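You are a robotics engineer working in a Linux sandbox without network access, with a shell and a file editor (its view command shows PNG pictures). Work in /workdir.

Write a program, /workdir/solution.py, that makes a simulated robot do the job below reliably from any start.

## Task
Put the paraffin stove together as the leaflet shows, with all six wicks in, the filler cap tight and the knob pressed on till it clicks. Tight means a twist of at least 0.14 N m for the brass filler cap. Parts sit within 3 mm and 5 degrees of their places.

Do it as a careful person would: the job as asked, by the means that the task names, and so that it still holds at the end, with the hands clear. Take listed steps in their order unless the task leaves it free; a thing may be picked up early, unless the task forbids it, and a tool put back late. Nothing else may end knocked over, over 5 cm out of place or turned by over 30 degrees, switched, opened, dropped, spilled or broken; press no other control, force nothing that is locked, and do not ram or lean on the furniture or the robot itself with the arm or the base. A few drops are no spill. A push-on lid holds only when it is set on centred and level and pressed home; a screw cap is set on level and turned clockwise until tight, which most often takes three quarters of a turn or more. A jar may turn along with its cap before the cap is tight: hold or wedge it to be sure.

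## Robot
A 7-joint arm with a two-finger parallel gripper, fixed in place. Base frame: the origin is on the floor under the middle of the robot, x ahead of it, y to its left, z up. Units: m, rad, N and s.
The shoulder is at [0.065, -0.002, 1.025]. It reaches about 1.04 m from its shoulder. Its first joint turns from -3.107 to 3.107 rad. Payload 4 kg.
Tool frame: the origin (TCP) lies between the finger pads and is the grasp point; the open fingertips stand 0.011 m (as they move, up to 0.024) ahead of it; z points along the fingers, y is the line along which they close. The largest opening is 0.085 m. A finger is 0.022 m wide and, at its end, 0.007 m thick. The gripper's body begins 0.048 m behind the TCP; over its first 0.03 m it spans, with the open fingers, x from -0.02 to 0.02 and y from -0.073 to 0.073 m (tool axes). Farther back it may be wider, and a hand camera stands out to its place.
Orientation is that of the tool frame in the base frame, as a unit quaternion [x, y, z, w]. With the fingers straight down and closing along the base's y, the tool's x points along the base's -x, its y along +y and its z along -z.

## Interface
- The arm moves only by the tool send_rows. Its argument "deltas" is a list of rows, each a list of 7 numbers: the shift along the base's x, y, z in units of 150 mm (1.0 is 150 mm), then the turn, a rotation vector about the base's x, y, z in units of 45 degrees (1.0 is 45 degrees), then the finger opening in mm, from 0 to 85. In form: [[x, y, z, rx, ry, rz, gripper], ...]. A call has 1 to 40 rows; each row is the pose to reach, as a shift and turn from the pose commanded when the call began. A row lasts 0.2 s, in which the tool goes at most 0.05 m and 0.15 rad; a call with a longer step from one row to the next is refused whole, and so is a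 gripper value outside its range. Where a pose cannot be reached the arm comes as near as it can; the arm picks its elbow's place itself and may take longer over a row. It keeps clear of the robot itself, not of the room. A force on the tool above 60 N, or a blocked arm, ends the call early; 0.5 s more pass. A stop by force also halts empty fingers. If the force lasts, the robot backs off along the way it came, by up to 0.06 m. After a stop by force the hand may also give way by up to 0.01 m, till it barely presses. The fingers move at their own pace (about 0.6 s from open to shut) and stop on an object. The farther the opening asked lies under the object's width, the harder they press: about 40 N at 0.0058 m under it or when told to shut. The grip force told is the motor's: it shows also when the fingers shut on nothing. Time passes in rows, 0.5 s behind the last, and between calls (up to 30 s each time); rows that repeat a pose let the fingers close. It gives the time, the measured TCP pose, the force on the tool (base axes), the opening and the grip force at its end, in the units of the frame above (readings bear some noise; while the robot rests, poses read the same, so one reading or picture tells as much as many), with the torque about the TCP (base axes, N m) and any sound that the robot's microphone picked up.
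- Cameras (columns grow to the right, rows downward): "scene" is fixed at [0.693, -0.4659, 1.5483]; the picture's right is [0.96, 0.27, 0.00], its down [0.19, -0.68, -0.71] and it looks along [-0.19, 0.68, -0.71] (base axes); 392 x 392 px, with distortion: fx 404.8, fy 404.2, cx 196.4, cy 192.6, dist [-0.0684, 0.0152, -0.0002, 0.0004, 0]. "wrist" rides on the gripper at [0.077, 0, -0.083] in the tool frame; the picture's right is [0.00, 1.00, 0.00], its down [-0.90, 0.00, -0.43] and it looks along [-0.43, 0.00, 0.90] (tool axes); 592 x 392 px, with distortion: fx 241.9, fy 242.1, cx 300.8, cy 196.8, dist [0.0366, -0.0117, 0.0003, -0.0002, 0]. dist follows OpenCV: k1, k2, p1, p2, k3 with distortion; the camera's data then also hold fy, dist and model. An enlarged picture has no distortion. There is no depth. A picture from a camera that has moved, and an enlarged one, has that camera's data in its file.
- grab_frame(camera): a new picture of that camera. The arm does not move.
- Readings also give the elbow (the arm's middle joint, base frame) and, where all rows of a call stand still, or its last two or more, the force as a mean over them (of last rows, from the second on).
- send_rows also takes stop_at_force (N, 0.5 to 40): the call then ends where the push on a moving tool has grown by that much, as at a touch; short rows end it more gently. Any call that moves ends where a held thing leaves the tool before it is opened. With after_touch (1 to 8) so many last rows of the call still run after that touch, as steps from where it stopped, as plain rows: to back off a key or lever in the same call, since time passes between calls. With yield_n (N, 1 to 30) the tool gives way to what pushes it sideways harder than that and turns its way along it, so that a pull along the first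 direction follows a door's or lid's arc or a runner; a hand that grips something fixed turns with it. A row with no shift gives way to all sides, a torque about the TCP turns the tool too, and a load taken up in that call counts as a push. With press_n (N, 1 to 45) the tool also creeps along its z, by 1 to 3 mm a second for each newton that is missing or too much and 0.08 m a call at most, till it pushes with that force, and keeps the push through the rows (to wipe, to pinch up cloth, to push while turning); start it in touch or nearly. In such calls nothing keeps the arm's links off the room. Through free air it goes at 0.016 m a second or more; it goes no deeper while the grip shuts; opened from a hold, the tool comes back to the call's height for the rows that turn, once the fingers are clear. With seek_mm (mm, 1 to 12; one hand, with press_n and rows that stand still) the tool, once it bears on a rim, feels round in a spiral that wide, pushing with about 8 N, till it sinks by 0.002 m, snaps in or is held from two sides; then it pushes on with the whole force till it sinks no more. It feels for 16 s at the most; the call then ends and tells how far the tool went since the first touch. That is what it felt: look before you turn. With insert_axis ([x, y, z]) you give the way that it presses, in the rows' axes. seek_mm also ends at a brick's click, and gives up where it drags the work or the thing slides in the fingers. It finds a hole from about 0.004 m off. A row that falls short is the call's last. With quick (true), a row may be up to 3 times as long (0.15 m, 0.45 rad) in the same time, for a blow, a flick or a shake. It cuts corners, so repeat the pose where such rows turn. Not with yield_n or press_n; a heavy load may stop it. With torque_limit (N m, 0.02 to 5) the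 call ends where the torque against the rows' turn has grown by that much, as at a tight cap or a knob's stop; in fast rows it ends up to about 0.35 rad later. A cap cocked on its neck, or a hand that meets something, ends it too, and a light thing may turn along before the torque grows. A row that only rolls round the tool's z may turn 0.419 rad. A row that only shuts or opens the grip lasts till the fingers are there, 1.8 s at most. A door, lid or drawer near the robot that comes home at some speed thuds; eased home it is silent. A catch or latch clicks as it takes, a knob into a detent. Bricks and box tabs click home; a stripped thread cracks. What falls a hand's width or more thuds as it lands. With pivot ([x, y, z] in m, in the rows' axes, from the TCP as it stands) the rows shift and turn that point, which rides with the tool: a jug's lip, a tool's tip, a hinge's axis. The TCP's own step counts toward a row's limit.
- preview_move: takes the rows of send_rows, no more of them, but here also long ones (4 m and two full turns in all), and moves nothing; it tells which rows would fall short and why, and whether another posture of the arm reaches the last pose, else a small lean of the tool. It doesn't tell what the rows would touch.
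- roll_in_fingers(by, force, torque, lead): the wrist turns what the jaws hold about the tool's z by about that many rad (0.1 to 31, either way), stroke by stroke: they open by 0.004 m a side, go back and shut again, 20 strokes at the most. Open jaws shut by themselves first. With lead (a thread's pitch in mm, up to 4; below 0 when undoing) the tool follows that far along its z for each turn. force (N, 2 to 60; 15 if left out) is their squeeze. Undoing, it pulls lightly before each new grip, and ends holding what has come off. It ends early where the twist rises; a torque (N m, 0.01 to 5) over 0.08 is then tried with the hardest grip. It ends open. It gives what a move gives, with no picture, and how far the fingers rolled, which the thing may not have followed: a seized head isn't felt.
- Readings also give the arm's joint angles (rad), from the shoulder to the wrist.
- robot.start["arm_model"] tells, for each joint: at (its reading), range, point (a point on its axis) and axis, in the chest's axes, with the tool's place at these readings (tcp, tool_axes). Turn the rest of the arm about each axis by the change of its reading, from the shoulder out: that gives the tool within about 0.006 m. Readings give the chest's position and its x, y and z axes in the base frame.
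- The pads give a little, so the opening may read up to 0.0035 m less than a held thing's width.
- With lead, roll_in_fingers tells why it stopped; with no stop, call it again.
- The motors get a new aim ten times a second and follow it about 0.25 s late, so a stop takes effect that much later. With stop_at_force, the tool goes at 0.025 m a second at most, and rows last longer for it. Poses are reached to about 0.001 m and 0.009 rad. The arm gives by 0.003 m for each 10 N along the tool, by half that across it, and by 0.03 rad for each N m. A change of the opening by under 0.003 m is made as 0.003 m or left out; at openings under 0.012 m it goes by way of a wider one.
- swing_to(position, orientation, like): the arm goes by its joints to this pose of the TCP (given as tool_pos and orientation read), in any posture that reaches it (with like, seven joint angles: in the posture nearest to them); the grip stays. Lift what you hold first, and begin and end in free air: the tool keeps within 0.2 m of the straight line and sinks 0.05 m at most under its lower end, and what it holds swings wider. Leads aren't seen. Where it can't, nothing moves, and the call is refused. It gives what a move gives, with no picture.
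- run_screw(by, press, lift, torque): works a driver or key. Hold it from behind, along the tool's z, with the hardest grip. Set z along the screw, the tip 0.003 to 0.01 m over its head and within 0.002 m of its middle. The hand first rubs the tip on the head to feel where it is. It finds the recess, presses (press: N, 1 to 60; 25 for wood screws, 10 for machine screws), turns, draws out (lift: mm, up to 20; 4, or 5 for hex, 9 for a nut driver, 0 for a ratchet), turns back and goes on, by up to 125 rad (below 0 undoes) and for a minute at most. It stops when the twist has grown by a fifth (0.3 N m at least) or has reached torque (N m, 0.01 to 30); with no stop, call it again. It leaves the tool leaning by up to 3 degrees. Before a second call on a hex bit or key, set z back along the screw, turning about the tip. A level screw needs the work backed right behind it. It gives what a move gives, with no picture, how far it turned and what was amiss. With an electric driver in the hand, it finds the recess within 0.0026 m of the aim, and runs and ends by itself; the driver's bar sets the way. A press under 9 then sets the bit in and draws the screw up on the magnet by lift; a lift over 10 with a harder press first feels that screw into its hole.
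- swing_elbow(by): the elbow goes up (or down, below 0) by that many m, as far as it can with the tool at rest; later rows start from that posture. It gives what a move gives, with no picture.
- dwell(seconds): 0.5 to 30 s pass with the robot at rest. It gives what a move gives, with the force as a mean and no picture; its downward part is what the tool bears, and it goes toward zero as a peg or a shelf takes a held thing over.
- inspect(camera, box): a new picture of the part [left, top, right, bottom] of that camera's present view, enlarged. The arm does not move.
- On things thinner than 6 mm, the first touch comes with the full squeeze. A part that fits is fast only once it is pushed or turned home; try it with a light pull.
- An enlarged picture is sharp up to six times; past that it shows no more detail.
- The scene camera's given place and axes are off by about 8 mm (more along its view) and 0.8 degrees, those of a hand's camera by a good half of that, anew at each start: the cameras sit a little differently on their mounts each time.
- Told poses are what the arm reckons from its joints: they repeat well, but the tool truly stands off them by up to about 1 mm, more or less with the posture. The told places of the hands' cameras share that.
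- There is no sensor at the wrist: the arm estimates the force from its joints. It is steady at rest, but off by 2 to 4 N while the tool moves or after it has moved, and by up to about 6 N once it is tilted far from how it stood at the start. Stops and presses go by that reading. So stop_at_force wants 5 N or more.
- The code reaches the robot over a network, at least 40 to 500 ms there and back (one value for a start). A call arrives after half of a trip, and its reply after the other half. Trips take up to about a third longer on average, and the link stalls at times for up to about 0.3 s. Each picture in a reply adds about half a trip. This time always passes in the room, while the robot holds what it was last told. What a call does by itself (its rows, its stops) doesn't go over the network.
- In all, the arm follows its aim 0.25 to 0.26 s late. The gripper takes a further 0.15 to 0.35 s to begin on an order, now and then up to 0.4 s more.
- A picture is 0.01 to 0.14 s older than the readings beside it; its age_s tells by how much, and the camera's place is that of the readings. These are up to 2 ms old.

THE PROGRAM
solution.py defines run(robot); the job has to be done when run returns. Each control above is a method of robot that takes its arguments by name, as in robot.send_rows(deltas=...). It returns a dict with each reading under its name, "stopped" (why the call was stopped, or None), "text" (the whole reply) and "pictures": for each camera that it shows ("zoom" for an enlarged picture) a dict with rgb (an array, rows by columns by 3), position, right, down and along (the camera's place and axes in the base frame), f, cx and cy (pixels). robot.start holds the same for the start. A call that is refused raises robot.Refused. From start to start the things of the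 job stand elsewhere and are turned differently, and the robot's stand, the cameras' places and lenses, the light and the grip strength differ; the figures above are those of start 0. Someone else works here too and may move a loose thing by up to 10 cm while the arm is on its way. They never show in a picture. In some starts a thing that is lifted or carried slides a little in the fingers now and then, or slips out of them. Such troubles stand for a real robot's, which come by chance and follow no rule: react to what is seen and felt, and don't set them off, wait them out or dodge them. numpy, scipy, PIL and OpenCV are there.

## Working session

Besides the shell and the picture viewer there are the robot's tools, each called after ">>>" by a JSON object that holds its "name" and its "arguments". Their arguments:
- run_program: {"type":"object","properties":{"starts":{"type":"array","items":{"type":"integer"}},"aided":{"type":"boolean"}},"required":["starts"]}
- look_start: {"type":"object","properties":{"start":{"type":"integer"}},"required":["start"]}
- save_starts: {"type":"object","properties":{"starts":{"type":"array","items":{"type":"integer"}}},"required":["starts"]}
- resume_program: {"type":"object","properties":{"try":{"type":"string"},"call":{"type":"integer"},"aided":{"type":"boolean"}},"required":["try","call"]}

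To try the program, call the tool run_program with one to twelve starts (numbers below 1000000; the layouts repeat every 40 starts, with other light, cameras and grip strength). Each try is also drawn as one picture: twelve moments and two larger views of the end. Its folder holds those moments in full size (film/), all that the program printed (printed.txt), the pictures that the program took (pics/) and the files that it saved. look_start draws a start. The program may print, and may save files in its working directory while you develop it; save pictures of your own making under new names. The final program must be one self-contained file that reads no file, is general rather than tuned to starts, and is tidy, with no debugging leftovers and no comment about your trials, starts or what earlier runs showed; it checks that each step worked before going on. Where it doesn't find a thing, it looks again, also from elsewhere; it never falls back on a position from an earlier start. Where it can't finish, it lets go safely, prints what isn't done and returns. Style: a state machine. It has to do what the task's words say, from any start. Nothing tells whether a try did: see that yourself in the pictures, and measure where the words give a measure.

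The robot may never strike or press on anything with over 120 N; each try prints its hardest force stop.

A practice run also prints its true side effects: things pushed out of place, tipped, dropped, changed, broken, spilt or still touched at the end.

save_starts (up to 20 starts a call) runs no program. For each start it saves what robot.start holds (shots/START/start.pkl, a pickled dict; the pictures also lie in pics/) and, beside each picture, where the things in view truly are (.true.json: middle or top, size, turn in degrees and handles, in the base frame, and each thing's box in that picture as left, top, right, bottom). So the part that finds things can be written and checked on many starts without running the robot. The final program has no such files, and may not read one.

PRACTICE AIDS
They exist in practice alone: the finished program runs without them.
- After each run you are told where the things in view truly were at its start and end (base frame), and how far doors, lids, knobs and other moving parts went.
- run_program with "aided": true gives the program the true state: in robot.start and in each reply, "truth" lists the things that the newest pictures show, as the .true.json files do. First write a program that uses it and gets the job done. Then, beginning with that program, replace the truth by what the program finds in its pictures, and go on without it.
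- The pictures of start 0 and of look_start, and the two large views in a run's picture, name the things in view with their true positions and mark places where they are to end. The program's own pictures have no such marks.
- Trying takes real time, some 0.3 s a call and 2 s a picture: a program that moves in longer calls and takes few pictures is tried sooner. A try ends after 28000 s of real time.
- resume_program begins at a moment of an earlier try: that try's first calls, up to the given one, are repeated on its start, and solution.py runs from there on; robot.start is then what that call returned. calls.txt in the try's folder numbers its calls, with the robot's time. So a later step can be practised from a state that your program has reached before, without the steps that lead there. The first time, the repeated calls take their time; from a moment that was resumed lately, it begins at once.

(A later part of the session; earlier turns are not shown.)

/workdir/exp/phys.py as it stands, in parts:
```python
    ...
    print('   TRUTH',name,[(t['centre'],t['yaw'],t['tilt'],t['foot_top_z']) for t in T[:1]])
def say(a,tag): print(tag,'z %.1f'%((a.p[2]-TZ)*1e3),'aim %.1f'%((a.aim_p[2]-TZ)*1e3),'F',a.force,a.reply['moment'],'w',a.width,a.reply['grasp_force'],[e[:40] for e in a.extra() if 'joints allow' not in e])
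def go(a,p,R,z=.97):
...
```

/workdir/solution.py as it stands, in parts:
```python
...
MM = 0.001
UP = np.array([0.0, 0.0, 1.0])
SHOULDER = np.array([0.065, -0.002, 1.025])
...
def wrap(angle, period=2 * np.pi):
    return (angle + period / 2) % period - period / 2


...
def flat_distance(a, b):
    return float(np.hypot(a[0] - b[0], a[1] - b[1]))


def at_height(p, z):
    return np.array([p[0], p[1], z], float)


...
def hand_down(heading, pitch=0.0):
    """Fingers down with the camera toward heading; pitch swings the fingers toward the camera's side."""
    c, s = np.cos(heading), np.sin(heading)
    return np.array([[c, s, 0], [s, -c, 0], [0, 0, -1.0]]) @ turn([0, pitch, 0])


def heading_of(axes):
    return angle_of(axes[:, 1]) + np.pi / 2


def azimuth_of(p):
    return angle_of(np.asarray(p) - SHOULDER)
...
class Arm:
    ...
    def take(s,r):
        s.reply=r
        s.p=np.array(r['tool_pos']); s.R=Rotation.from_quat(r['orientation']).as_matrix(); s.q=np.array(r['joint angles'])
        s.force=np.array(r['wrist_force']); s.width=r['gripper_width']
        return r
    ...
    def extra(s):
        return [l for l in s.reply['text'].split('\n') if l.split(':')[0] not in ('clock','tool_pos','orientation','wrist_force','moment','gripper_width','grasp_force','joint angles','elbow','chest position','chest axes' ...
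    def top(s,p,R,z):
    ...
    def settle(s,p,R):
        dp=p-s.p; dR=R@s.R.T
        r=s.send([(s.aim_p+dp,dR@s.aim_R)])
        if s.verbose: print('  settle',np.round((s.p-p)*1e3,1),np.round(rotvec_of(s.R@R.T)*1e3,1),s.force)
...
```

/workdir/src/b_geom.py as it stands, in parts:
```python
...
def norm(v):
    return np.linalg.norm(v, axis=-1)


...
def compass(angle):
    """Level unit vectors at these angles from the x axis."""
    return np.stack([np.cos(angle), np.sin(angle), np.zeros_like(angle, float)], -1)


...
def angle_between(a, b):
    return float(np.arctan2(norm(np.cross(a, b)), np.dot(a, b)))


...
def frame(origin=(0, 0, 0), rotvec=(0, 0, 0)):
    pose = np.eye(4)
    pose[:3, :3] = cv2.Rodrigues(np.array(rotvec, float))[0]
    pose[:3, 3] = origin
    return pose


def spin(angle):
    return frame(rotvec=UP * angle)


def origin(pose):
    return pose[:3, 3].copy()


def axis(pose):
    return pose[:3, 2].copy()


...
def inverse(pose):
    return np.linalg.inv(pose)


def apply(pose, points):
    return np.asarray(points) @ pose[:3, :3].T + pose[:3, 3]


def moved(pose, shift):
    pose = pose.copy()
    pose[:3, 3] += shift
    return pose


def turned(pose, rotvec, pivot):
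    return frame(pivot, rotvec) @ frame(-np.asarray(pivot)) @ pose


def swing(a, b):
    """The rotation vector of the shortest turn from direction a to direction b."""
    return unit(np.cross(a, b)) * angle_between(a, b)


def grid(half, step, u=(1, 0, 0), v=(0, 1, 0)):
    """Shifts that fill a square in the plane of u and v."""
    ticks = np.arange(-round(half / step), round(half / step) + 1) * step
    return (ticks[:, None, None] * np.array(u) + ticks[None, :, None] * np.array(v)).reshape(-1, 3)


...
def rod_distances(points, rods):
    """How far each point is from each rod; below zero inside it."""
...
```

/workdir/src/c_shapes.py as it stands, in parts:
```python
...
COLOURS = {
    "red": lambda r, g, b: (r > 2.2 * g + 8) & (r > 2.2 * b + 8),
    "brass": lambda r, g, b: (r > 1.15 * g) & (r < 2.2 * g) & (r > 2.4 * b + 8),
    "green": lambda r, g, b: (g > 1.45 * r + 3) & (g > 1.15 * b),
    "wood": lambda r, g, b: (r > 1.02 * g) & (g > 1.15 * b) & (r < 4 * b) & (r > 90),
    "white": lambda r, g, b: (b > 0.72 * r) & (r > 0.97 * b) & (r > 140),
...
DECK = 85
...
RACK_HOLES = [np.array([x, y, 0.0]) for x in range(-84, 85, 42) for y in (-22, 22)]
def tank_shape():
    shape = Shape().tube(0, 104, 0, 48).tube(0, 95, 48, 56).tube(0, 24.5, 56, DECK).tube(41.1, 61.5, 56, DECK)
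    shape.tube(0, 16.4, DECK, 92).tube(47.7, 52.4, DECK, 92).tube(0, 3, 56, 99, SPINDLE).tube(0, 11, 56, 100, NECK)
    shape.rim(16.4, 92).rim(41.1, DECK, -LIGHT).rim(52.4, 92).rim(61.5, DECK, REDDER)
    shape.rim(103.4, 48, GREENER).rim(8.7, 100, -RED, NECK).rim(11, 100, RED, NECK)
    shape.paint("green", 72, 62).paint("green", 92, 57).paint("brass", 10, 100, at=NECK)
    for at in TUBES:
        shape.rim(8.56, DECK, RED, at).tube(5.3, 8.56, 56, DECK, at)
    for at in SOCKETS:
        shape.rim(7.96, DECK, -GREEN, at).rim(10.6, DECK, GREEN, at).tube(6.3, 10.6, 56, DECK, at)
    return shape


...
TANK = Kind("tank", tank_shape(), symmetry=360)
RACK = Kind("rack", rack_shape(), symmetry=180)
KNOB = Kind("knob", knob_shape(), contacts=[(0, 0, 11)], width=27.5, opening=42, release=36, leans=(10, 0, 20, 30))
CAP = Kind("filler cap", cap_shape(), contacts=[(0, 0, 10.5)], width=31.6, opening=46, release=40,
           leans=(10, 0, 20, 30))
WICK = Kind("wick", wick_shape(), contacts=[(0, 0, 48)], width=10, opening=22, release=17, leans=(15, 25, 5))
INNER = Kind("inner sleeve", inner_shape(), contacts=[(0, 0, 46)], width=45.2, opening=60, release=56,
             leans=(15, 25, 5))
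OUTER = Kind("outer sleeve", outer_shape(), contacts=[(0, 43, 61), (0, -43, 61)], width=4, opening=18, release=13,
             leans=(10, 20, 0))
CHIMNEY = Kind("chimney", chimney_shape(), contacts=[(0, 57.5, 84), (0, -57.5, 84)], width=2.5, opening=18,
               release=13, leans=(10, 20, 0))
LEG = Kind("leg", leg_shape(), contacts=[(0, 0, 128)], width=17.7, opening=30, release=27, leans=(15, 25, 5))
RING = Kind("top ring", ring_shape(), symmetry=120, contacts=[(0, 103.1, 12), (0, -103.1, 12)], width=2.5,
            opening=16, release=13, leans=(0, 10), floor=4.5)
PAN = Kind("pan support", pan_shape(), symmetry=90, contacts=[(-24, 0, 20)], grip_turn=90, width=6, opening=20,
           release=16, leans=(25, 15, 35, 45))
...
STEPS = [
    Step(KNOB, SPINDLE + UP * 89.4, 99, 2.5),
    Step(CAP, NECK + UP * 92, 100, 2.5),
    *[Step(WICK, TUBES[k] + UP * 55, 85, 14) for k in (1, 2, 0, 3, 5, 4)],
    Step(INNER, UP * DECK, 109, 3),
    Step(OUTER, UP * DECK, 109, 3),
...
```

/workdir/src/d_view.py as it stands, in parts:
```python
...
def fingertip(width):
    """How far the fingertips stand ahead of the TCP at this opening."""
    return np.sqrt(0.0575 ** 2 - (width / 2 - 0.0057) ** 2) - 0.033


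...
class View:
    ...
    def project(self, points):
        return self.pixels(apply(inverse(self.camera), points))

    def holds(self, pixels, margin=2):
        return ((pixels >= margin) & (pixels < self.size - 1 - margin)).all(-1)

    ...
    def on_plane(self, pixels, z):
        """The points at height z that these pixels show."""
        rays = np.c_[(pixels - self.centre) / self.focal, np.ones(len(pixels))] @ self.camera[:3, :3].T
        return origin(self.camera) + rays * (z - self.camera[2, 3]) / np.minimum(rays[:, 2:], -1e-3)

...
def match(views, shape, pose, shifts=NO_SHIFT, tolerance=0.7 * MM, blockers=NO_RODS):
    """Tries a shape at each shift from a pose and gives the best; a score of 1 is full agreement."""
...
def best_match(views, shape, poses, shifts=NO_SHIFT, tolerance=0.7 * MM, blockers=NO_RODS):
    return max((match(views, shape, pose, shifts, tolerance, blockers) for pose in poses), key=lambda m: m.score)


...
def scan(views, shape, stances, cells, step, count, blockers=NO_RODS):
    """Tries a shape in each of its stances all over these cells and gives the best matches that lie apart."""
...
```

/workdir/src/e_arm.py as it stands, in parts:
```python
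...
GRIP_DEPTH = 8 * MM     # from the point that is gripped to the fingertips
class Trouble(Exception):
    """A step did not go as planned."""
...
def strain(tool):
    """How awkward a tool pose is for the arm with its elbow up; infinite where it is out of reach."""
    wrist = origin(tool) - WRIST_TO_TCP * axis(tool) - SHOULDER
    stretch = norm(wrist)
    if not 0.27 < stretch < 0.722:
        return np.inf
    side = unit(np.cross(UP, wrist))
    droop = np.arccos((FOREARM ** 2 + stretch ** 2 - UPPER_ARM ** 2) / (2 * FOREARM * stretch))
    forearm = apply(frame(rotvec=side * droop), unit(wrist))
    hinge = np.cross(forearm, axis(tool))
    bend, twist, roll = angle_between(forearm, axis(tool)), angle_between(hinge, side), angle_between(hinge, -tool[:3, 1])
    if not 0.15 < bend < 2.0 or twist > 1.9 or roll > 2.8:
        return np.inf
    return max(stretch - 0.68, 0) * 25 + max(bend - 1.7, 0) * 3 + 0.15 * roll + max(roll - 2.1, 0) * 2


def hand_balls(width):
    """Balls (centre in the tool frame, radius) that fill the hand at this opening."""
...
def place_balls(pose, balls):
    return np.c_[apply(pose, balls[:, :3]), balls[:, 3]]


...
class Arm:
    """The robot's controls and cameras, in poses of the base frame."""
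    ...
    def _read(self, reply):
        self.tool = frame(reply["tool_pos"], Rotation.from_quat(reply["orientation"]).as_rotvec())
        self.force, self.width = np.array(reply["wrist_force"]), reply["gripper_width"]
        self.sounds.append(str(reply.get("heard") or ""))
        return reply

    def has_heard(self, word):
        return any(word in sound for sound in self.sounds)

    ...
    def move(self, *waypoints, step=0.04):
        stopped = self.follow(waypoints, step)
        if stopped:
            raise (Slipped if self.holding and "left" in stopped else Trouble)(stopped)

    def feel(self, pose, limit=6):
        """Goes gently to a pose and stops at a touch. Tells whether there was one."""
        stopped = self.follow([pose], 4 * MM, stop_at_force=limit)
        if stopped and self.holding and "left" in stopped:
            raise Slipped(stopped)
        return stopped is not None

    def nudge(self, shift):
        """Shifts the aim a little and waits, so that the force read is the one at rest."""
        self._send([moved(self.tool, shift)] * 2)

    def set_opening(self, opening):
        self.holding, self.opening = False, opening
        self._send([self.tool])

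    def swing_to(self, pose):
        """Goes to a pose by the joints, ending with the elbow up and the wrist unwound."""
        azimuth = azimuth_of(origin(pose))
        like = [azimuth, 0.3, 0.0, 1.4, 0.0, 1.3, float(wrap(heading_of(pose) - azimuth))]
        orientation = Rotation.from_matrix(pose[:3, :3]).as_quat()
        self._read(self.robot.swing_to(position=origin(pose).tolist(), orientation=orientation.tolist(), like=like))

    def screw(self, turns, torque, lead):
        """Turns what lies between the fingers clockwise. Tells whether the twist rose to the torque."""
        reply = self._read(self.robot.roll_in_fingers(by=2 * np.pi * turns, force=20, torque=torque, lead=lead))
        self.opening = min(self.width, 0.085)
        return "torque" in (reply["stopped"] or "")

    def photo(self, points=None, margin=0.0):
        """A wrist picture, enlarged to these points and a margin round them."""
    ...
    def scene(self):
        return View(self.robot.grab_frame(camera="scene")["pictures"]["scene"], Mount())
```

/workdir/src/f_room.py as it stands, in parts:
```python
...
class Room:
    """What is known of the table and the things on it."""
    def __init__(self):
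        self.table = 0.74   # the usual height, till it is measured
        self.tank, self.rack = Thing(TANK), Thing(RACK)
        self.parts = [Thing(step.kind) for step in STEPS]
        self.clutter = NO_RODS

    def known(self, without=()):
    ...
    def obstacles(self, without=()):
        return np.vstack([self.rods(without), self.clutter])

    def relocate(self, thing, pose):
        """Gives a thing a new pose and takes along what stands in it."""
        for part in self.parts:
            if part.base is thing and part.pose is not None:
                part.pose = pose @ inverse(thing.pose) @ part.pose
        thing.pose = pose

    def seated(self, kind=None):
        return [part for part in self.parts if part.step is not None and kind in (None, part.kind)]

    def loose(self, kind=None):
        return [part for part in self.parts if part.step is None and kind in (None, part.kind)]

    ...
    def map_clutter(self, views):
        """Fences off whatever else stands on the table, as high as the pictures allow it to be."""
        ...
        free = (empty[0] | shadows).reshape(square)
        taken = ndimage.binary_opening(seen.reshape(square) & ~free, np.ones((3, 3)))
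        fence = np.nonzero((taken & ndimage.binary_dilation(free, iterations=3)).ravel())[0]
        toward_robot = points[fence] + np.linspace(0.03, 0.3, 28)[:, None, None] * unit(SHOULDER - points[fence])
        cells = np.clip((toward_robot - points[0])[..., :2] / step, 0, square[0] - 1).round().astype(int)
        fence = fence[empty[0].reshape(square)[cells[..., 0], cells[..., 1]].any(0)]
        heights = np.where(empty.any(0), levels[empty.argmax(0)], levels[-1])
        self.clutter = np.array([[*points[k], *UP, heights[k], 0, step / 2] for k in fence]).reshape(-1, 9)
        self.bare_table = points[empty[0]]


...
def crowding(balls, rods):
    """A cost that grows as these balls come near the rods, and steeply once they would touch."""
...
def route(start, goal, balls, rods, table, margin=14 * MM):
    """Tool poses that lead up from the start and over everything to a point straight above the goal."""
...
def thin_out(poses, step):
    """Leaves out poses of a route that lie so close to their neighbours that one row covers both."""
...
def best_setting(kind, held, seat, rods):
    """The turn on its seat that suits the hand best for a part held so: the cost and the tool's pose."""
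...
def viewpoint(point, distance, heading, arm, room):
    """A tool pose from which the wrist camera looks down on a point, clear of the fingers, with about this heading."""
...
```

```bash
cd /workdir && sed -i 's/shape.rim(103.4, 48, GREENER)/shape.rim(104.1, 48, GREENER)/' src/c_shapes.py && cat > src/g_eyes.py <<'E'


# ---------------------------------------------------------------- looking for things

SURE, LIKELY = 0.45, 0.33       # scores at which a match counts, from near by and from afar


class Eyes:
    """Keeps the room up to date with the cameras."""

    def __init__(self, arm, room):
        self.arm, self.room = arm, room

    def go_to(self, tool):
        """Takes the empty hand over everything to a pose."""
        arm, room = self.arm, self.room
        way = route(arm.tool, tool, hand_balls(arm.opening), room.obstacles(), room.table)
        arm.move(*thin_out(way, 0.04), tool, step=0.045)

    def look_at(self, point, distance, heading=None):
        heading = azimuth_of(point) if heading is None else heading
        self.go_to(viewpoint(point, distance, heading, self.arm, self.room))

    def cells_round(self, centre, radius):
        """The squares of the table within reach and within this radius."""
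        cells = grid(radius, CELL) + at_height(centre, self.room.table)
        return [cell for cell in cells
                if flat_distance(cell, centre) < radius + CELL / 2 and flat_distance(cell, SHOULDER) < 1.0]

    # ---- the tank

    def green_places(self, view):
        """Where a picture shows large green things, the largest first."""
        green = COLOURS["green"](*cv2.split(view.smooth)).astype(np.uint8)
        _, _, stats, centres = cv2.connectedComponentsWithStats(cv2.morphologyEx(green, cv2.MORPH_CLOSE, np.ones((7, 7))))
        order = [k for k in np.argsort(-stats[:, cv2.CC_STAT_AREA]) if k and stats[k, cv2.CC_STAT_AREA] > 150]
        places = view.on_plane(centres[order], self.room.table + 0.06)
        return [place for place in places if 0.25 < flat_distance(place, SHOULDER) < 0.95][:3]

    def spot_tank(self):
        """Looks for the bare tank, at any height near the table's, among the green things in the wrist's view."""
        view = self.arm.photo()
        stances = [frame(UP * lift, UP * turn) for lift in (-0.025, 0, 0.025) for turn in np.arange(0, 360, 12) * DEG]
        cells = [at_height(place, self.room.table) for place in self.green_places(view)]
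        for rough in scan([view], TANK.shape, stances, cells, 3 * MM, 2):
            found = self.apparent_tank(self.arm.photo(apply(rough.pose, TANK.shape.skin), 0.02), rough.pose, (0, 120, 240))
            if found.score > SURE:
                return found.pose
        return None

    def apparent_tank(self, view, pose, turns=(0,)):
        """The pose at which the tank appears in one picture, whatever the error of the camera's mount."""
        poses = [moved(pose, UP * lift * MM) @ spin((turn + trim) * DEG)
                 for lift in (-12, -6, 0, 6, 12) for turn in turns for trim in (-4, 0, 4)]
        rough = best_match([view], TANK.shape, poses, grid(0.021, 1.5 * MM), 1.5 * MM)
        return fit([view], TANK.shape, rough.pose, (5, 5, 8, 1, 1, 3), reaches=(2, 1.5, 1, 0.6))

    def calibrate(self):
        """Sees the tank from several sides, and so learns the camera's mount and the table's height."""
        room, views, apparent = self.room, [], []
        for turn, distance in ((0, 0.3), (80, 0.24), (0, 0.2), (-80, 0.24)):
            deck = apply(room.tank.pose, UP * DECK * MM)
            self.look_at(deck, distance, azimuth_of(deck) + turn * DEG)
            views.append(self.arm.photo(room.tank.skin, 0.012))
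            apparent.append(self.apparent_tank(views[-1], room.tank.pose).pose)
        level = frame(origin(apparent[0]), UP * yaw(apparent[0]))
        found = fit(views, TANK.shape, level, (20, 20, 20, 0.05, 0.05, 3), apparent=apparent)
        if min(match([view], TANK.shape, found.pose).score for view in views) < 0.55:
            self.arm.mount.offset = np.eye(4)
            return False
        room.tank.pose, room.table = found.pose, found.pose[2, 3]
        return True

    def measure_stove(self, views, blockers=NO_RODS):
        """Finds the tank again near its last place. Tells whether it is there."""
        room, stove = self.room, self.room.stove()
        blockers = np.vstack([blockers, room.rods(without=[room.tank, *room.seated(), *room.held])])
        found = settle(views, stove, room.tank.pose, 8 * MM, 4 * DEG, blockers)
        if found.score < LIKELY:
            return False
        if not room.seated(RING):
            blockers = np.vstack([blockers, *(part.rods for part in room.seated())])
            found = fit(views, TANK.shape, found.pose, (0.7, 0.7, 0.2, 0, 0, 0.5), blockers=blockers, reaches=(0.8, 0.5))
        room.relocate(room.tank, moved(found.pose, UP * (room.table - found.pose[2, 3])))
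        return True

    def refind_stove(self, blockers=NO_RODS):
        """Searches the wrist's whole view for the tank after it has been moved."""
        room, stove, view = self.room, self.room.stove(), self.arm.photo()
        stances = [spin(yaw(room.tank.pose) + turn * DEG) for turn in range(-56, 57, 8)]
        for rough in scan([view], stove, stances, self.cells_round(origin(room.tank.pose), 0.12), 4 * MM, 1, blockers):
            last = room.tank.pose
            room.relocate(room.tank, rough.pose)
            if self.measure_stove([self.arm.photo(room.tank.skin, 0.02)], blockers):
                return True
            room.relocate(room.tank, last)
        return False

    # ---- the loose parts

    def free_at(self, thing, pose):
        """Whether a thing at this pose would keep out of all others."""
        rods = self.room.rods(without=[thing, *(part for part in self.room.parts if part.base is thing)])
        return not len(rods) or np.percentile(rod_distances(apply(pose, thing.shape.skin), rods).min(1), 15) > -2 * MM

    def find_standing(self, thing, views, cells):
        """Searches these cells for a thing that stands on the table."""
        kind = thing.kind
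        stances = [spin(turn) for turn in np.arange(0, kind.symmetry or 1e-6, 10 * DEG)]
        turn, step = (6 * DEG, 5 * MM) if kind.symmetry else (0, 2.5 * MM)
        found = [settle(views, kind.shape, rough.pose, 8 * MM, turn) for rough in scan(views, kind.shape, stances, cells, step, 3)]
        best = max((m for m in found if self.free_at(thing, m.pose)), key=lambda m: m.score, default=Match(0, None))
        if best.score < LIKELY:
            return False
        self.room.relocate(thing, moved(best.pose, UP * (self.room.table - best.pose[2, 3])))
        return True

    def read_rack(self):
        """Sees which holes of the rack hold legs and which wicks."""
        room, rack = self.room, self.room.rack
        for part in room.parts:
            if part.base is rack:
                part.pose = part.base = None
        self.look_at(apply(rack.pose, UP * 0.04), 0.3, yaw(rack.pose) + wrap(
            azimuth_of(origin(rack.pose)) - yaw(rack.pose) - np.pi / 2, np.pi) * 0 + self._facing(rack))
        views = [self.arm.photo(np.vstack([rack.skin, rack.skin + UP * 0.13]), 0.005)]
        rack.pose = settle(views, RACK.shape, rack.pose, 8 * MM, 4 * DEG).pose
        holes = [rack.pose @ frame((hole + UP * 5) * MM) for hole in RACK_HOLES]
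        for kind in (LEG, WICK):
            blockers = room.rods()
            found = [settle(views, kind.shape, hole, 3 * MM, blockers=blockers) for hole in holes]
            wanted = [part for part in room.loose(kind) if part.pose is None]
            for part, best in zip(wanted, sorted(found, key=lambda m: -m.score)):
                if best.score > LIKELY:
                    part.pose, part.base = best.pose, rack
                    holes = [hole for hole in holes if flat_distance(origin(hole), origin(best.pose)) > 0.02]

    def _facing(self, rack):
        return np.pi / 2 if np.cos(yaw(rack.pose) + np.pi / 2 - azimuth_of(origin(rack.pose))) > 0 else -np.pi / 2

    def survey(self, round_number):
        """Looks over the table on both sides of the tank for all that is missing; each round from other places."""
        arm, room = self.arm, self.room
        tank = origin(room.tank.pose)
        across = yaw(room.tank.pose) + np.pi / 2
        across = across if abs(wrap(across - azimuth_of(tank))) < 40 * DEG else azimuth_of(tank)
        aside, nearer = ((0, 0.05), (0.12, 0.1), (-0.12, -0.02))[round_number % 3]
        wide, close = [], []
        for place in (0.3, 0.02, -0.22, -0.42):
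            point = tank + compass(across + np.pi / 2) * (place + aside) - compass(across) * nearer
            self.look_at(point, 0.44, across)
            wide.append(arm.photo())
            for depth in (-0.06, 0.12):
                close.append(arm.photo([point + compass(across) * depth], 0.17))
        cells = [cell for cell in self.cells_round(tank, 0.7) if any(v.holds(v.project(cell), -40) for v in close)]
        for thing in (*room.loose(), room.rack):
            if thing.pose is None and thing.kind not in (WICK, LEG):
                self.find_standing(thing, close, cells)
        if room.rack.pose is not None and any(part.pose is None for part in room.loose(WICK) + room.loose(LEG)):
            self.read_rack()
        room.map_clutter(wide)

    def measure_loose(self, part, reach=8 * MM):
        """Measures a loose part near its last place. Tells whether it is there."""
        views = [self.arm.photo(part.skin, reach + 4 * MM)]
        turn = 4 * DEG if part.kind.symmetry else 0
        found = settle(views, part.shape, part.pose, reach, turn, self.room.rods(without=[part]))
        if found.score > SURE:
            part.pose = found.pose
        return found.score > SURE

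    def measure_held(self, part, held):
        """The pose of the part in the tool's frame; None if it is not seen near the pose held."""
        arm = self.arm
        pose = arm.tool @ held
        pads = arm.tool @ frame(UP * (fingertip(arm.width) - GRIP_DEPTH))
        views = [arm.photo(apply(pose, part.shape.skin), 0.008)]
        best = Match(0, pose)
        for turn, reach in ((0, 0), (2, 4), (20, 14)):
            poses = [turned(pose, pads[:3, 1] * angle * DEG, origin(pads)) for angle in np.arange(-turn, turn + 1, 2)]
            rough = best_match(views, part.shape, poses, grid(reach * MM, MM, pads[:3, 0], pads[:3, 2]), 1.2 * MM)
            found = fit(views, part.shape, rough.pose, (2, 0.6, 2, 1.5, 3, 1.5), pads)
            if found.score > best.score + 0.04:
                best = found
        return inverse(arm.tool) @ best.pose if best.score > LIKELY else None

    def measure_seated(self, part, step):
        """Measures a part that has been let go on its seat. Gives its score."""
        arm, room = self.arm, self.room
        views = [arm.photo(part.skin, 0.01)]
        blockers = room.rods(without=[part])
        poses = [moved(part.pose, UP * lift * MM) for lift in (0, 2, 4, 7, 10, 14)]
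        rough = best_match(views, part.shape, poses, grid(3 * MM, MM), MM, blockers)
        found = fit(views, part.shape, rough.pose, (1, 1, 2, 2, 2, 2 if part.kind.symmetry else 0), blockers=blockers)
        return found
E
cat > src/h_job.py <<'E'


# ---------------------------------------------------------------- the job

CAP_TORQUE, CAP_LEAD, CAP_TIGHT = 0.25, 2.0, 88 * MM
KNOB_HOME = 88.3 * MM


class Job:
    """The state machine. Each state is a method that gives the next state, or None at the end."""

    def __init__(self, robot):
        self.robot = robot
        self.arm, self.room = Arm(robot), Room()
        self.eyes = Eyes(self.arm, self.room)
        self.step = self.part = self.grip = self.held = None
        self.failures, self.surveys = 0, 0

    def run(self):
        state = self.find_tank
        while state:
            try:
                state = state()
            except (Trouble, self.robot.Refused) as trouble:
                print(f"{state.__name__}: {trouble}")
                return

    def find_tank(self):
        arm, eyes, room = self.arm, self.eyes, self.room
        rise = [lift for lift in np.arange(0, room.table + 0.42 - arm.tool[2, 3], 0.02)
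                if np.isfinite(strain(moved(arm.tool, UP * lift)))]
        arm.move(moved(arm.tool, UP * max(rise, default=0)))
        all_round = [at_height(SHOULDER + 0.55 * compass(angle * DEG), room.table) for angle in (45, 0, 90, -45, -90)]
        for place in eyes.green_places(arm.scene()) + all_round:
            arm.swing_to(viewpoint(place, 0.42, azimuth_of(place), arm, room))
            room.tank.pose = eyes.spot_tank()
            if room.tank.pose is not None and eyes.calibrate():
                return self.survey
        raise Trouble("the tank is not to be seen")

    def survey(self):
        self.eyes.survey(self.surveys)
        self.surveys += 1
        return self.choose_part

    def choose_part(self):
        room = self.room
        todo = [step for step in STEPS if not any(part.step is step for part in room.parts)]
        if not todo:
            return self.finish
        self.step = todo[0]
        known = [part for part in room.loose(self.step.kind) if part.pose is not None]
        if not known:
            if self.surveys > 2:
                raise Trouble("not found")
            return self.survey
        self.part = min(known, key=lambda part: (part.base is room.rack, flat_distance(part.middle, room.tank.middle)))
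        return self.approach

    def approach(self):
        arm, room, part = self.arm, self.room, self.part
        cost, grip = best_grip(part, room.seat(self.step), room)
        if np.isinf(cost):
            raise Trouble("no grip within reach")
        arm.opening = part.kind.opening
        planned = part.pose
        self.eyes.go_to(moved(grip, UP * 0.045))
        if not self.eyes.measure_loose(part):
            part.pose = None
            return self.search_near(planned)
        self.grip = part.pose @ inverse(planned) @ grip
        return self.take_hold

    def search_near(self, pose):
        arm, eyes, room, part = self.arm, self.eyes, self.room, self.part
        eyes.look_at(origin(pose), 0.33)
        views = [arm.photo([origin(pose)], 0.2)]
        if part.base is room.rack:
            if eyes.find_standing(room.rack, views, eyes.cells_round(origin(room.rack.pose), 0.13)):
                eyes.read_rack()
        else:
            eyes.find_standing(part, views, eyes.cells_round(origin(pose), 0.13))
        self.failures += 1
        if self.failures > 3:
            raise Trouble("too many failures")
        return self.choose_part

    def take_hold(self):
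        arm, part = self.arm, self.part
        arm.move(moved(self.grip, UP * 0.028))
        if arm.feel(self.grip, 8):
            raise Trouble("the hand met something")
        arm.set_opening(0)
        if not max(part.kind.width - 3 * MM, 0.8 * MM) < arm.width < part.kind.width + 3 * MM:
            raise Trouble("the fingers did not close on the part")
        arm.holding = True
        self.held = inverse(arm.tool) @ moved(part.pose, self.grip[:3, 1] * (self.grip[:3, 1] @ (origin(arm.tool) - origin(self.grip))))
        part.base, self.room.held = None, [part]
        return self.carry

    def load(self):
        """Balls that fill the hand and the part in it."""
        skin = apply(self.held, self.part.shape.skin)
        return np.vstack([hand_balls(self.arm.width), np.c_[skin, np.full(len(skin), 2 * MM)]])

    def carry(self):
        arm, room, part = self.arm, self.room, self.part
        rods = room.obstacles(without=[part])
        cost, setting = best_setting(part.kind, self.held, room.seat(self.step), rods)
        way = route(arm.tool, setting, self.load(), rods, room.table, 12 * MM)
        arm.move(way[0], step=0.012)
        arm.move(*thin_out(way, 0.03), step=0.032)
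        return self.line_up

    def tool_for(self, height):
        """The tool pose that holds the part level and straight over its seat, its foot at this height."""
        pose, seat = self.arm.tool @ self.held, self.room.seat(self.step)
        pose = turned(pose, swing(axis(pose), UP), origin(pose))
        if self.part.kind.symmetry:
            pose = turned(pose, UP * wrap(yaw(seat) - yaw(pose), self.part.kind.symmetry), origin(pose))
        return moved(pose, at_height(origin(seat), self.room.table + height) - origin(pose)) @ inverse(self.held)

    def measure_both(self):
        arm, eyes, room, part = self.arm, self.eyes, self.room, self.part
        held = eyes.measure_held(part, self.held)
        if held is None:
            raise Trouble("the part is not seen in the hand")
        self.held, part.pose = held, arm.tool @ held
        views = [arm.photo(room.tank.skin, 0.01), arm.photo([origin(room.seat(self.step))], 0.04)]
        if not eyes.measure_stove(views, part.rods) and not eyes.refind_stove(part.rods):
            raise Trouble("the tank is not seen")

    def line_up(self):
        arm, room, part, step = self.arm, self.room, self.part, self.step
        hover = (step.entry + 5) * MM
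        for _ in range(6):
            self.measure_both()
            wanted = self.tool_for(hover)
            off = origin(wanted @ self.held) - origin(part.pose)
            if norm(off[:2]) > 0.012:
                return self.carry
            if norm(off[:2]) < 1.2 * MM and abs(off[2]) < 4 * MM and angle_between(axis(part.pose), UP) < 1.2 * DEG:
                break
            if off[2] < -6 * MM and norm(off[:2]) > 2 * MM:
                arm.move(moved(wanted, -UP * off[2]), step=0.01)
            arm.move(wanted, step=0.008)
        return self.lower

    def lower(self):
        arm, room, part, step = self.arm, self.room, self.part, self.step
        seat = step.seat[2] * MM
        arm.feel(self.tool_for(seat + (1.5 if step.slack > 5 else -2) * MM))
        part.pose = arm.tool @ self.held
        if part.pose[2, 3] - room.table > seat + step.slack * MM:
            arm.move(moved(arm.tool, UP * (room.table + (step.entry + 5) * MM - part.pose[2, 3])), step=0.005)
            self.failures += 1
            if self.failures > 3:
                raise Trouble("it does not go in")
            return self.line_up
        return self.let_go

    def let_go(self):
        arm, room, part = self.arm, self.room, self.part
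        arm.sounds.clear()
        arm.set_opening(part.kind.release)
        arm.move(moved(arm.tool, UP * 0.045), step=0.01)
        room.held = []
        part.pose = moved(part.pose, origin(room.seat(self.step)) - origin(part.pose))
        return self.check_seat

    def check_seat(self):
        room, part = self.room, self.part
        found = self.eyes.measure_seated(part, self.step)
        part.pose, part.base, part.step = found.pose, room.tank, self.step
        self.failures = 0
        return {KNOB: self.press_knob, CAP: self.tighten_cap}.get(part.kind, self.choose_part)

    def upright_over(self, point, opening, pitches):
        """The tool pose, as steep as can be reached, with its fingertips at this point."""
        rods, balls, choices = self.room.obstacles(without=[self.part]), hand_balls(opening), []
        for pitch, turn in product(pitches, np.arange(-90, 91, 15) * DEG):
            tool = hand_down(point, azimuth_of(point) + turn, pitch) @ frame(-UP * fingertip(opening))
            cost = strain(tool) + strain(moved(tool, UP * 0.03)) + 10 * pitch
            choices.append((cost + crowding(place_balls(tool, balls), rods), tool))
        return min(choices, key=lambda choice: choice[0])[1]

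    def press_knob(self):
        arm, part = self.arm, self.part
        tool = self.upright_over(apply(part.pose, UP * 18 * MM), 0, np.arange(0, 21, 4) * DEG)
        tool = moved(tool, compass(heading_of(tool)) * 8 * MM * (abs(tool[2, 0]) > 0.01) + UP * 0.011 * abs(tool[2, 0]))
        arm.set_opening(0)
        arm.move(moved(tool, UP * 0.02), moved(tool, UP * 0.004), step=0.015)
        arm.nudge(np.zeros(3))
        rest, inward = arm.force.copy(), -compass(azimuth_of(origin(tool)))
        arm.feel(moved(tool, -UP * 0.004), 5)
        for push in (8, 14, 20, 26, 32, 38, 44, 50, 50):
            if arm.has_heard("snap"):
                break
            missing = UP * push - (arm.force - rest)
            arm.nudge((-missing * (0.3, 0.3, 0.65) + inward * missing[2] * 0.1) * MM)
        arm.move(moved(arm.tool, UP * 0.05), step=0.01)
        if not arm.has_heard("snap"):
            raise Trouble("the knob did not click")
        part.pose[2, 3] = self.room.table + KNOB_HOME
        return self.choose_part

    def tighten_cap(self):
        arm, part = self.arm, self.part
        tool = self.upright_over(apply(part.pose, UP * 3 * MM), CAP.width, [0])
        arm.opening = CAP.opening
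        arm.move(moved(tool, UP * 0.03))
        arm.move(moved(tool, UP * 0.018))
        if arm.feel(tool, 8):
            raise Trouble("the hand met something")
        tight = arm.screw(3.5, CAP_TORQUE, CAP_LEAD)
        arm.set_opening(CAP.opening)
        arm.move(moved(arm.tool, UP * 0.045), step=0.01)
        part.pose[2, 3] = self.room.table + CAP_TIGHT
        part.pose = self.eyes.measure_seated(part, self.step).pose
        if not tight:
            raise Trouble("the cap did not get tight")
        return self.choose_part

    def finish(self):
        self.eyes.look_at(apply(self.room.tank.pose, UP * 0.2), 0.22)
        print("The stove is complete.")


def run(robot):
    Job(robot).run()
E
python - <<'E'
s=open('/workdir/src/f_room.py').read()
s=s.replace("        self.clutter = NO_RODS\n","        self.held = []\n        self.clutter = NO_RODS\n",1)
s=s.replace("            if part.base is thing and part.pose is not None:","            if part.base is thing and part.pose is not None and thing.pose is not None:")
open('/workdir/src/f_room.py','w').write(s)
s=open('/workdir/src/g_eyes.py').read()
s=s.replace('''yaw(rack.pose) + wrap(
            azimuth_of(origin(rack.pose)) - yaw(rack.pose) - np.pi / 2, np.pi) * 0 + self._facing(rack))''','''
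                     facing + wrap(yaw(rack.pose) + np.pi / 2 - facing, np.pi))''').replace("0.3, \n","0.3,\n")
s=s.replace("        self.look_at(apply(rack.pose, UP * 0.04)","        facing = azimuth_of(origin(rack.pose))\n        self.look_at(apply(rack.pose, UP * 0.04)")
s=s[:s.index("    def _facing")]+s[s.index("    def survey"):]
open('/workdir/src/g_eyes.py','w').write(s)
s=open('/workdir/src/e_arm.py').read()
s=s.replace('''        """Shifts the aim a little and waits, so that the force read is the one at rest."""''','''        """Shifts the aim a little and waits, so that the force read is the one at rest."""''')
open('/workdir/src/e_arm.py','w').write(s)
E
cat > exp/hooks.py <<'E'


# ======== development hooks
import pickle, time, functools
np.set_printoptions(precision=1, suppress=True, linewidth=200)
DEV = dict(job=None, n=0, log=[], t0=time.process_time(), clock=0, calls=0)
def _pose_txt(p):
    j = DEV['job']; z = j.room.table
    return '(%.1f %.1f %.1f) tilt %.1f yaw %.1f' % (p[0,3]*1e3, p[1,3]*1e3, (p[2,3]-z)*1e3, angle_between(axis(p), UP)/DEG, yaw(p)/DEG)
def _state(name):
    f = getattr(Job, name)
    @functools.wraps(f)
    def g(self, *a):
        DEV['job'] = self
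        print('>>', name, self.step.kind.name if self.step else '', 't=%.0f cpu=%.0f call=%d' % (DEV['clock'], time.process_time()-DEV['t0'], DEV['calls']))
        if name in ('choose_part','recover'): _save(self)
        return f(self, *a)
    setattr(Job, name, g)
def _save(job):
    r = job.room; T = [r.tank, r.rack, *r.parts]
    pickle.dump(dict(mount=job.arm.mount.offset, table=r.table, clutter=r.clutter, bare=getattr(r,'bare_table',None), opening=job.arm.opening,
        things=[(t.pose, T.index(t.base) if t.base else None, [s is t.step for s in STEPS].index(True) if t.step else None) for t in T]), open('state_%04d.pkl' % DEV['calls'], 'wb'))
for _n, _f in list(vars(Job).items()):
    if callable(_f) and _f.__code__.co_argcount == 1 and _n not in ('run', 'load') and not _n.startswith('_'): _state(_n)
_read0 = Arm._read
def _read(self, r):
    DEV['clock'] = r.get('clock', 0)
    extra = [l for l in r.get('text','').split('\n') if l and l.split(':')[0] not in ('clock','tool_pos','orientation','wrist_force','moment','gripper_width','grasp_force','joint angles','elbow','chest position','chest axes','mean force') and 'joints allow' not in l]
    out = _read0(self, r)
    if r.get('stopped') or r.get('heard') or 'out of reach' in r.get('text',''):
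        print('   !!', r.get('stopped'), '|', r.get('heard'), '| F', self.force, 'w %.1f' % (self.width*1e3), 'tcp', origin(self.tool)*1e3, 'q', np.array(r['joint angles']), [e[:150] for e in extra if not e.startswith(('stopped','heard'))])
    DEV['q'] = r.get('joint angles')
    return out
Arm._read = _read
_photo0 = Arm.photo
def _photo(self, *a, **k):
    v = _photo0(self, *a, **k); v.n = DEV['n']; DEV['n'] += 1
    return v
Arm.photo = _photo
def _names(shape):
    return ([k.name for k in (TANK,RACK,KNOB,CAP,WICK,INNER,OUTER,CHIMNEY,LEG,RING,PAN) if k.shape is shape] + ['stove'])[0]
_fit0 = fit
def fit(views, shape, pose, play, pivot=None, blockers=NO_RODS, **k):
    r = _fit0(views, shape, pose, play, pivot, blockers, **k)
    ns = [getattr(v,'n',-1) for v in views]
    print('     fit', _names(shape), 'v', ns if len(ns)<4 else '%d..%d'%(ns[0],ns[-1]), 'score %.2f' % r.score, _pose_txt(r.pose))
    DEV['log'].append(dict(name=_names(shape), views=[(getattr(v,'n',-1), v.tool, v.width) for v in views], start=pose, pose=r.pose, score=r.score, play=play, pivot=pivot, blockers=blockers.astype(np.float32), mount=views[0].mount.offset))
    return r
_bg0 = best_grip
def best_grip(thing, *a, **k):
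    c, t = _bg0(thing, *a, **k)
    if t is not None: print('     grip cost %.2f rel %.0f pitch %.0f' % (c, wrap(heading_of(t)-azimuth_of(origin(t)))/DEG, np.arcsin(t[2,0])/DEG), _pose_txt(thing.pose))
    return c, t
_nudge0 = Arm.nudge
def _nudge(self, s):
    _nudge0(self, s); print('     nudge', s*1e3, 'F', self.force, 'z %.1f' % (self.tool[2,3]*1e3))
Arm.nudge = _nudge
class _Counter:
    def __init__(s, r): s._r = r
    def __getattr__(s, n):
        a = getattr(s._r, n)
        if n in ('Refused', 'start'): return a
        def f(**k):
            DEV['calls'] += 1
            r = a(**k)
            if n == 'roll_in_fingers': print('     roll:', r['text'][-330:].replace('\n',' | '))
            return r
        return f
def run(robot):
    try:
        job = Job(_Counter(robot)); DEV['job'] = job
        job.run()
    finally:
        pickle.dump(DEV['log'], open('fits.pkl', 'wb'))
E
cat > mk.sh <<'E'
#!/bin/bash
cd /workdir; cat src/*.py "$@" > solution.py; python -c "import solution"
E
./mk.sh exp/hooks.py
```

```text
(no output)
```

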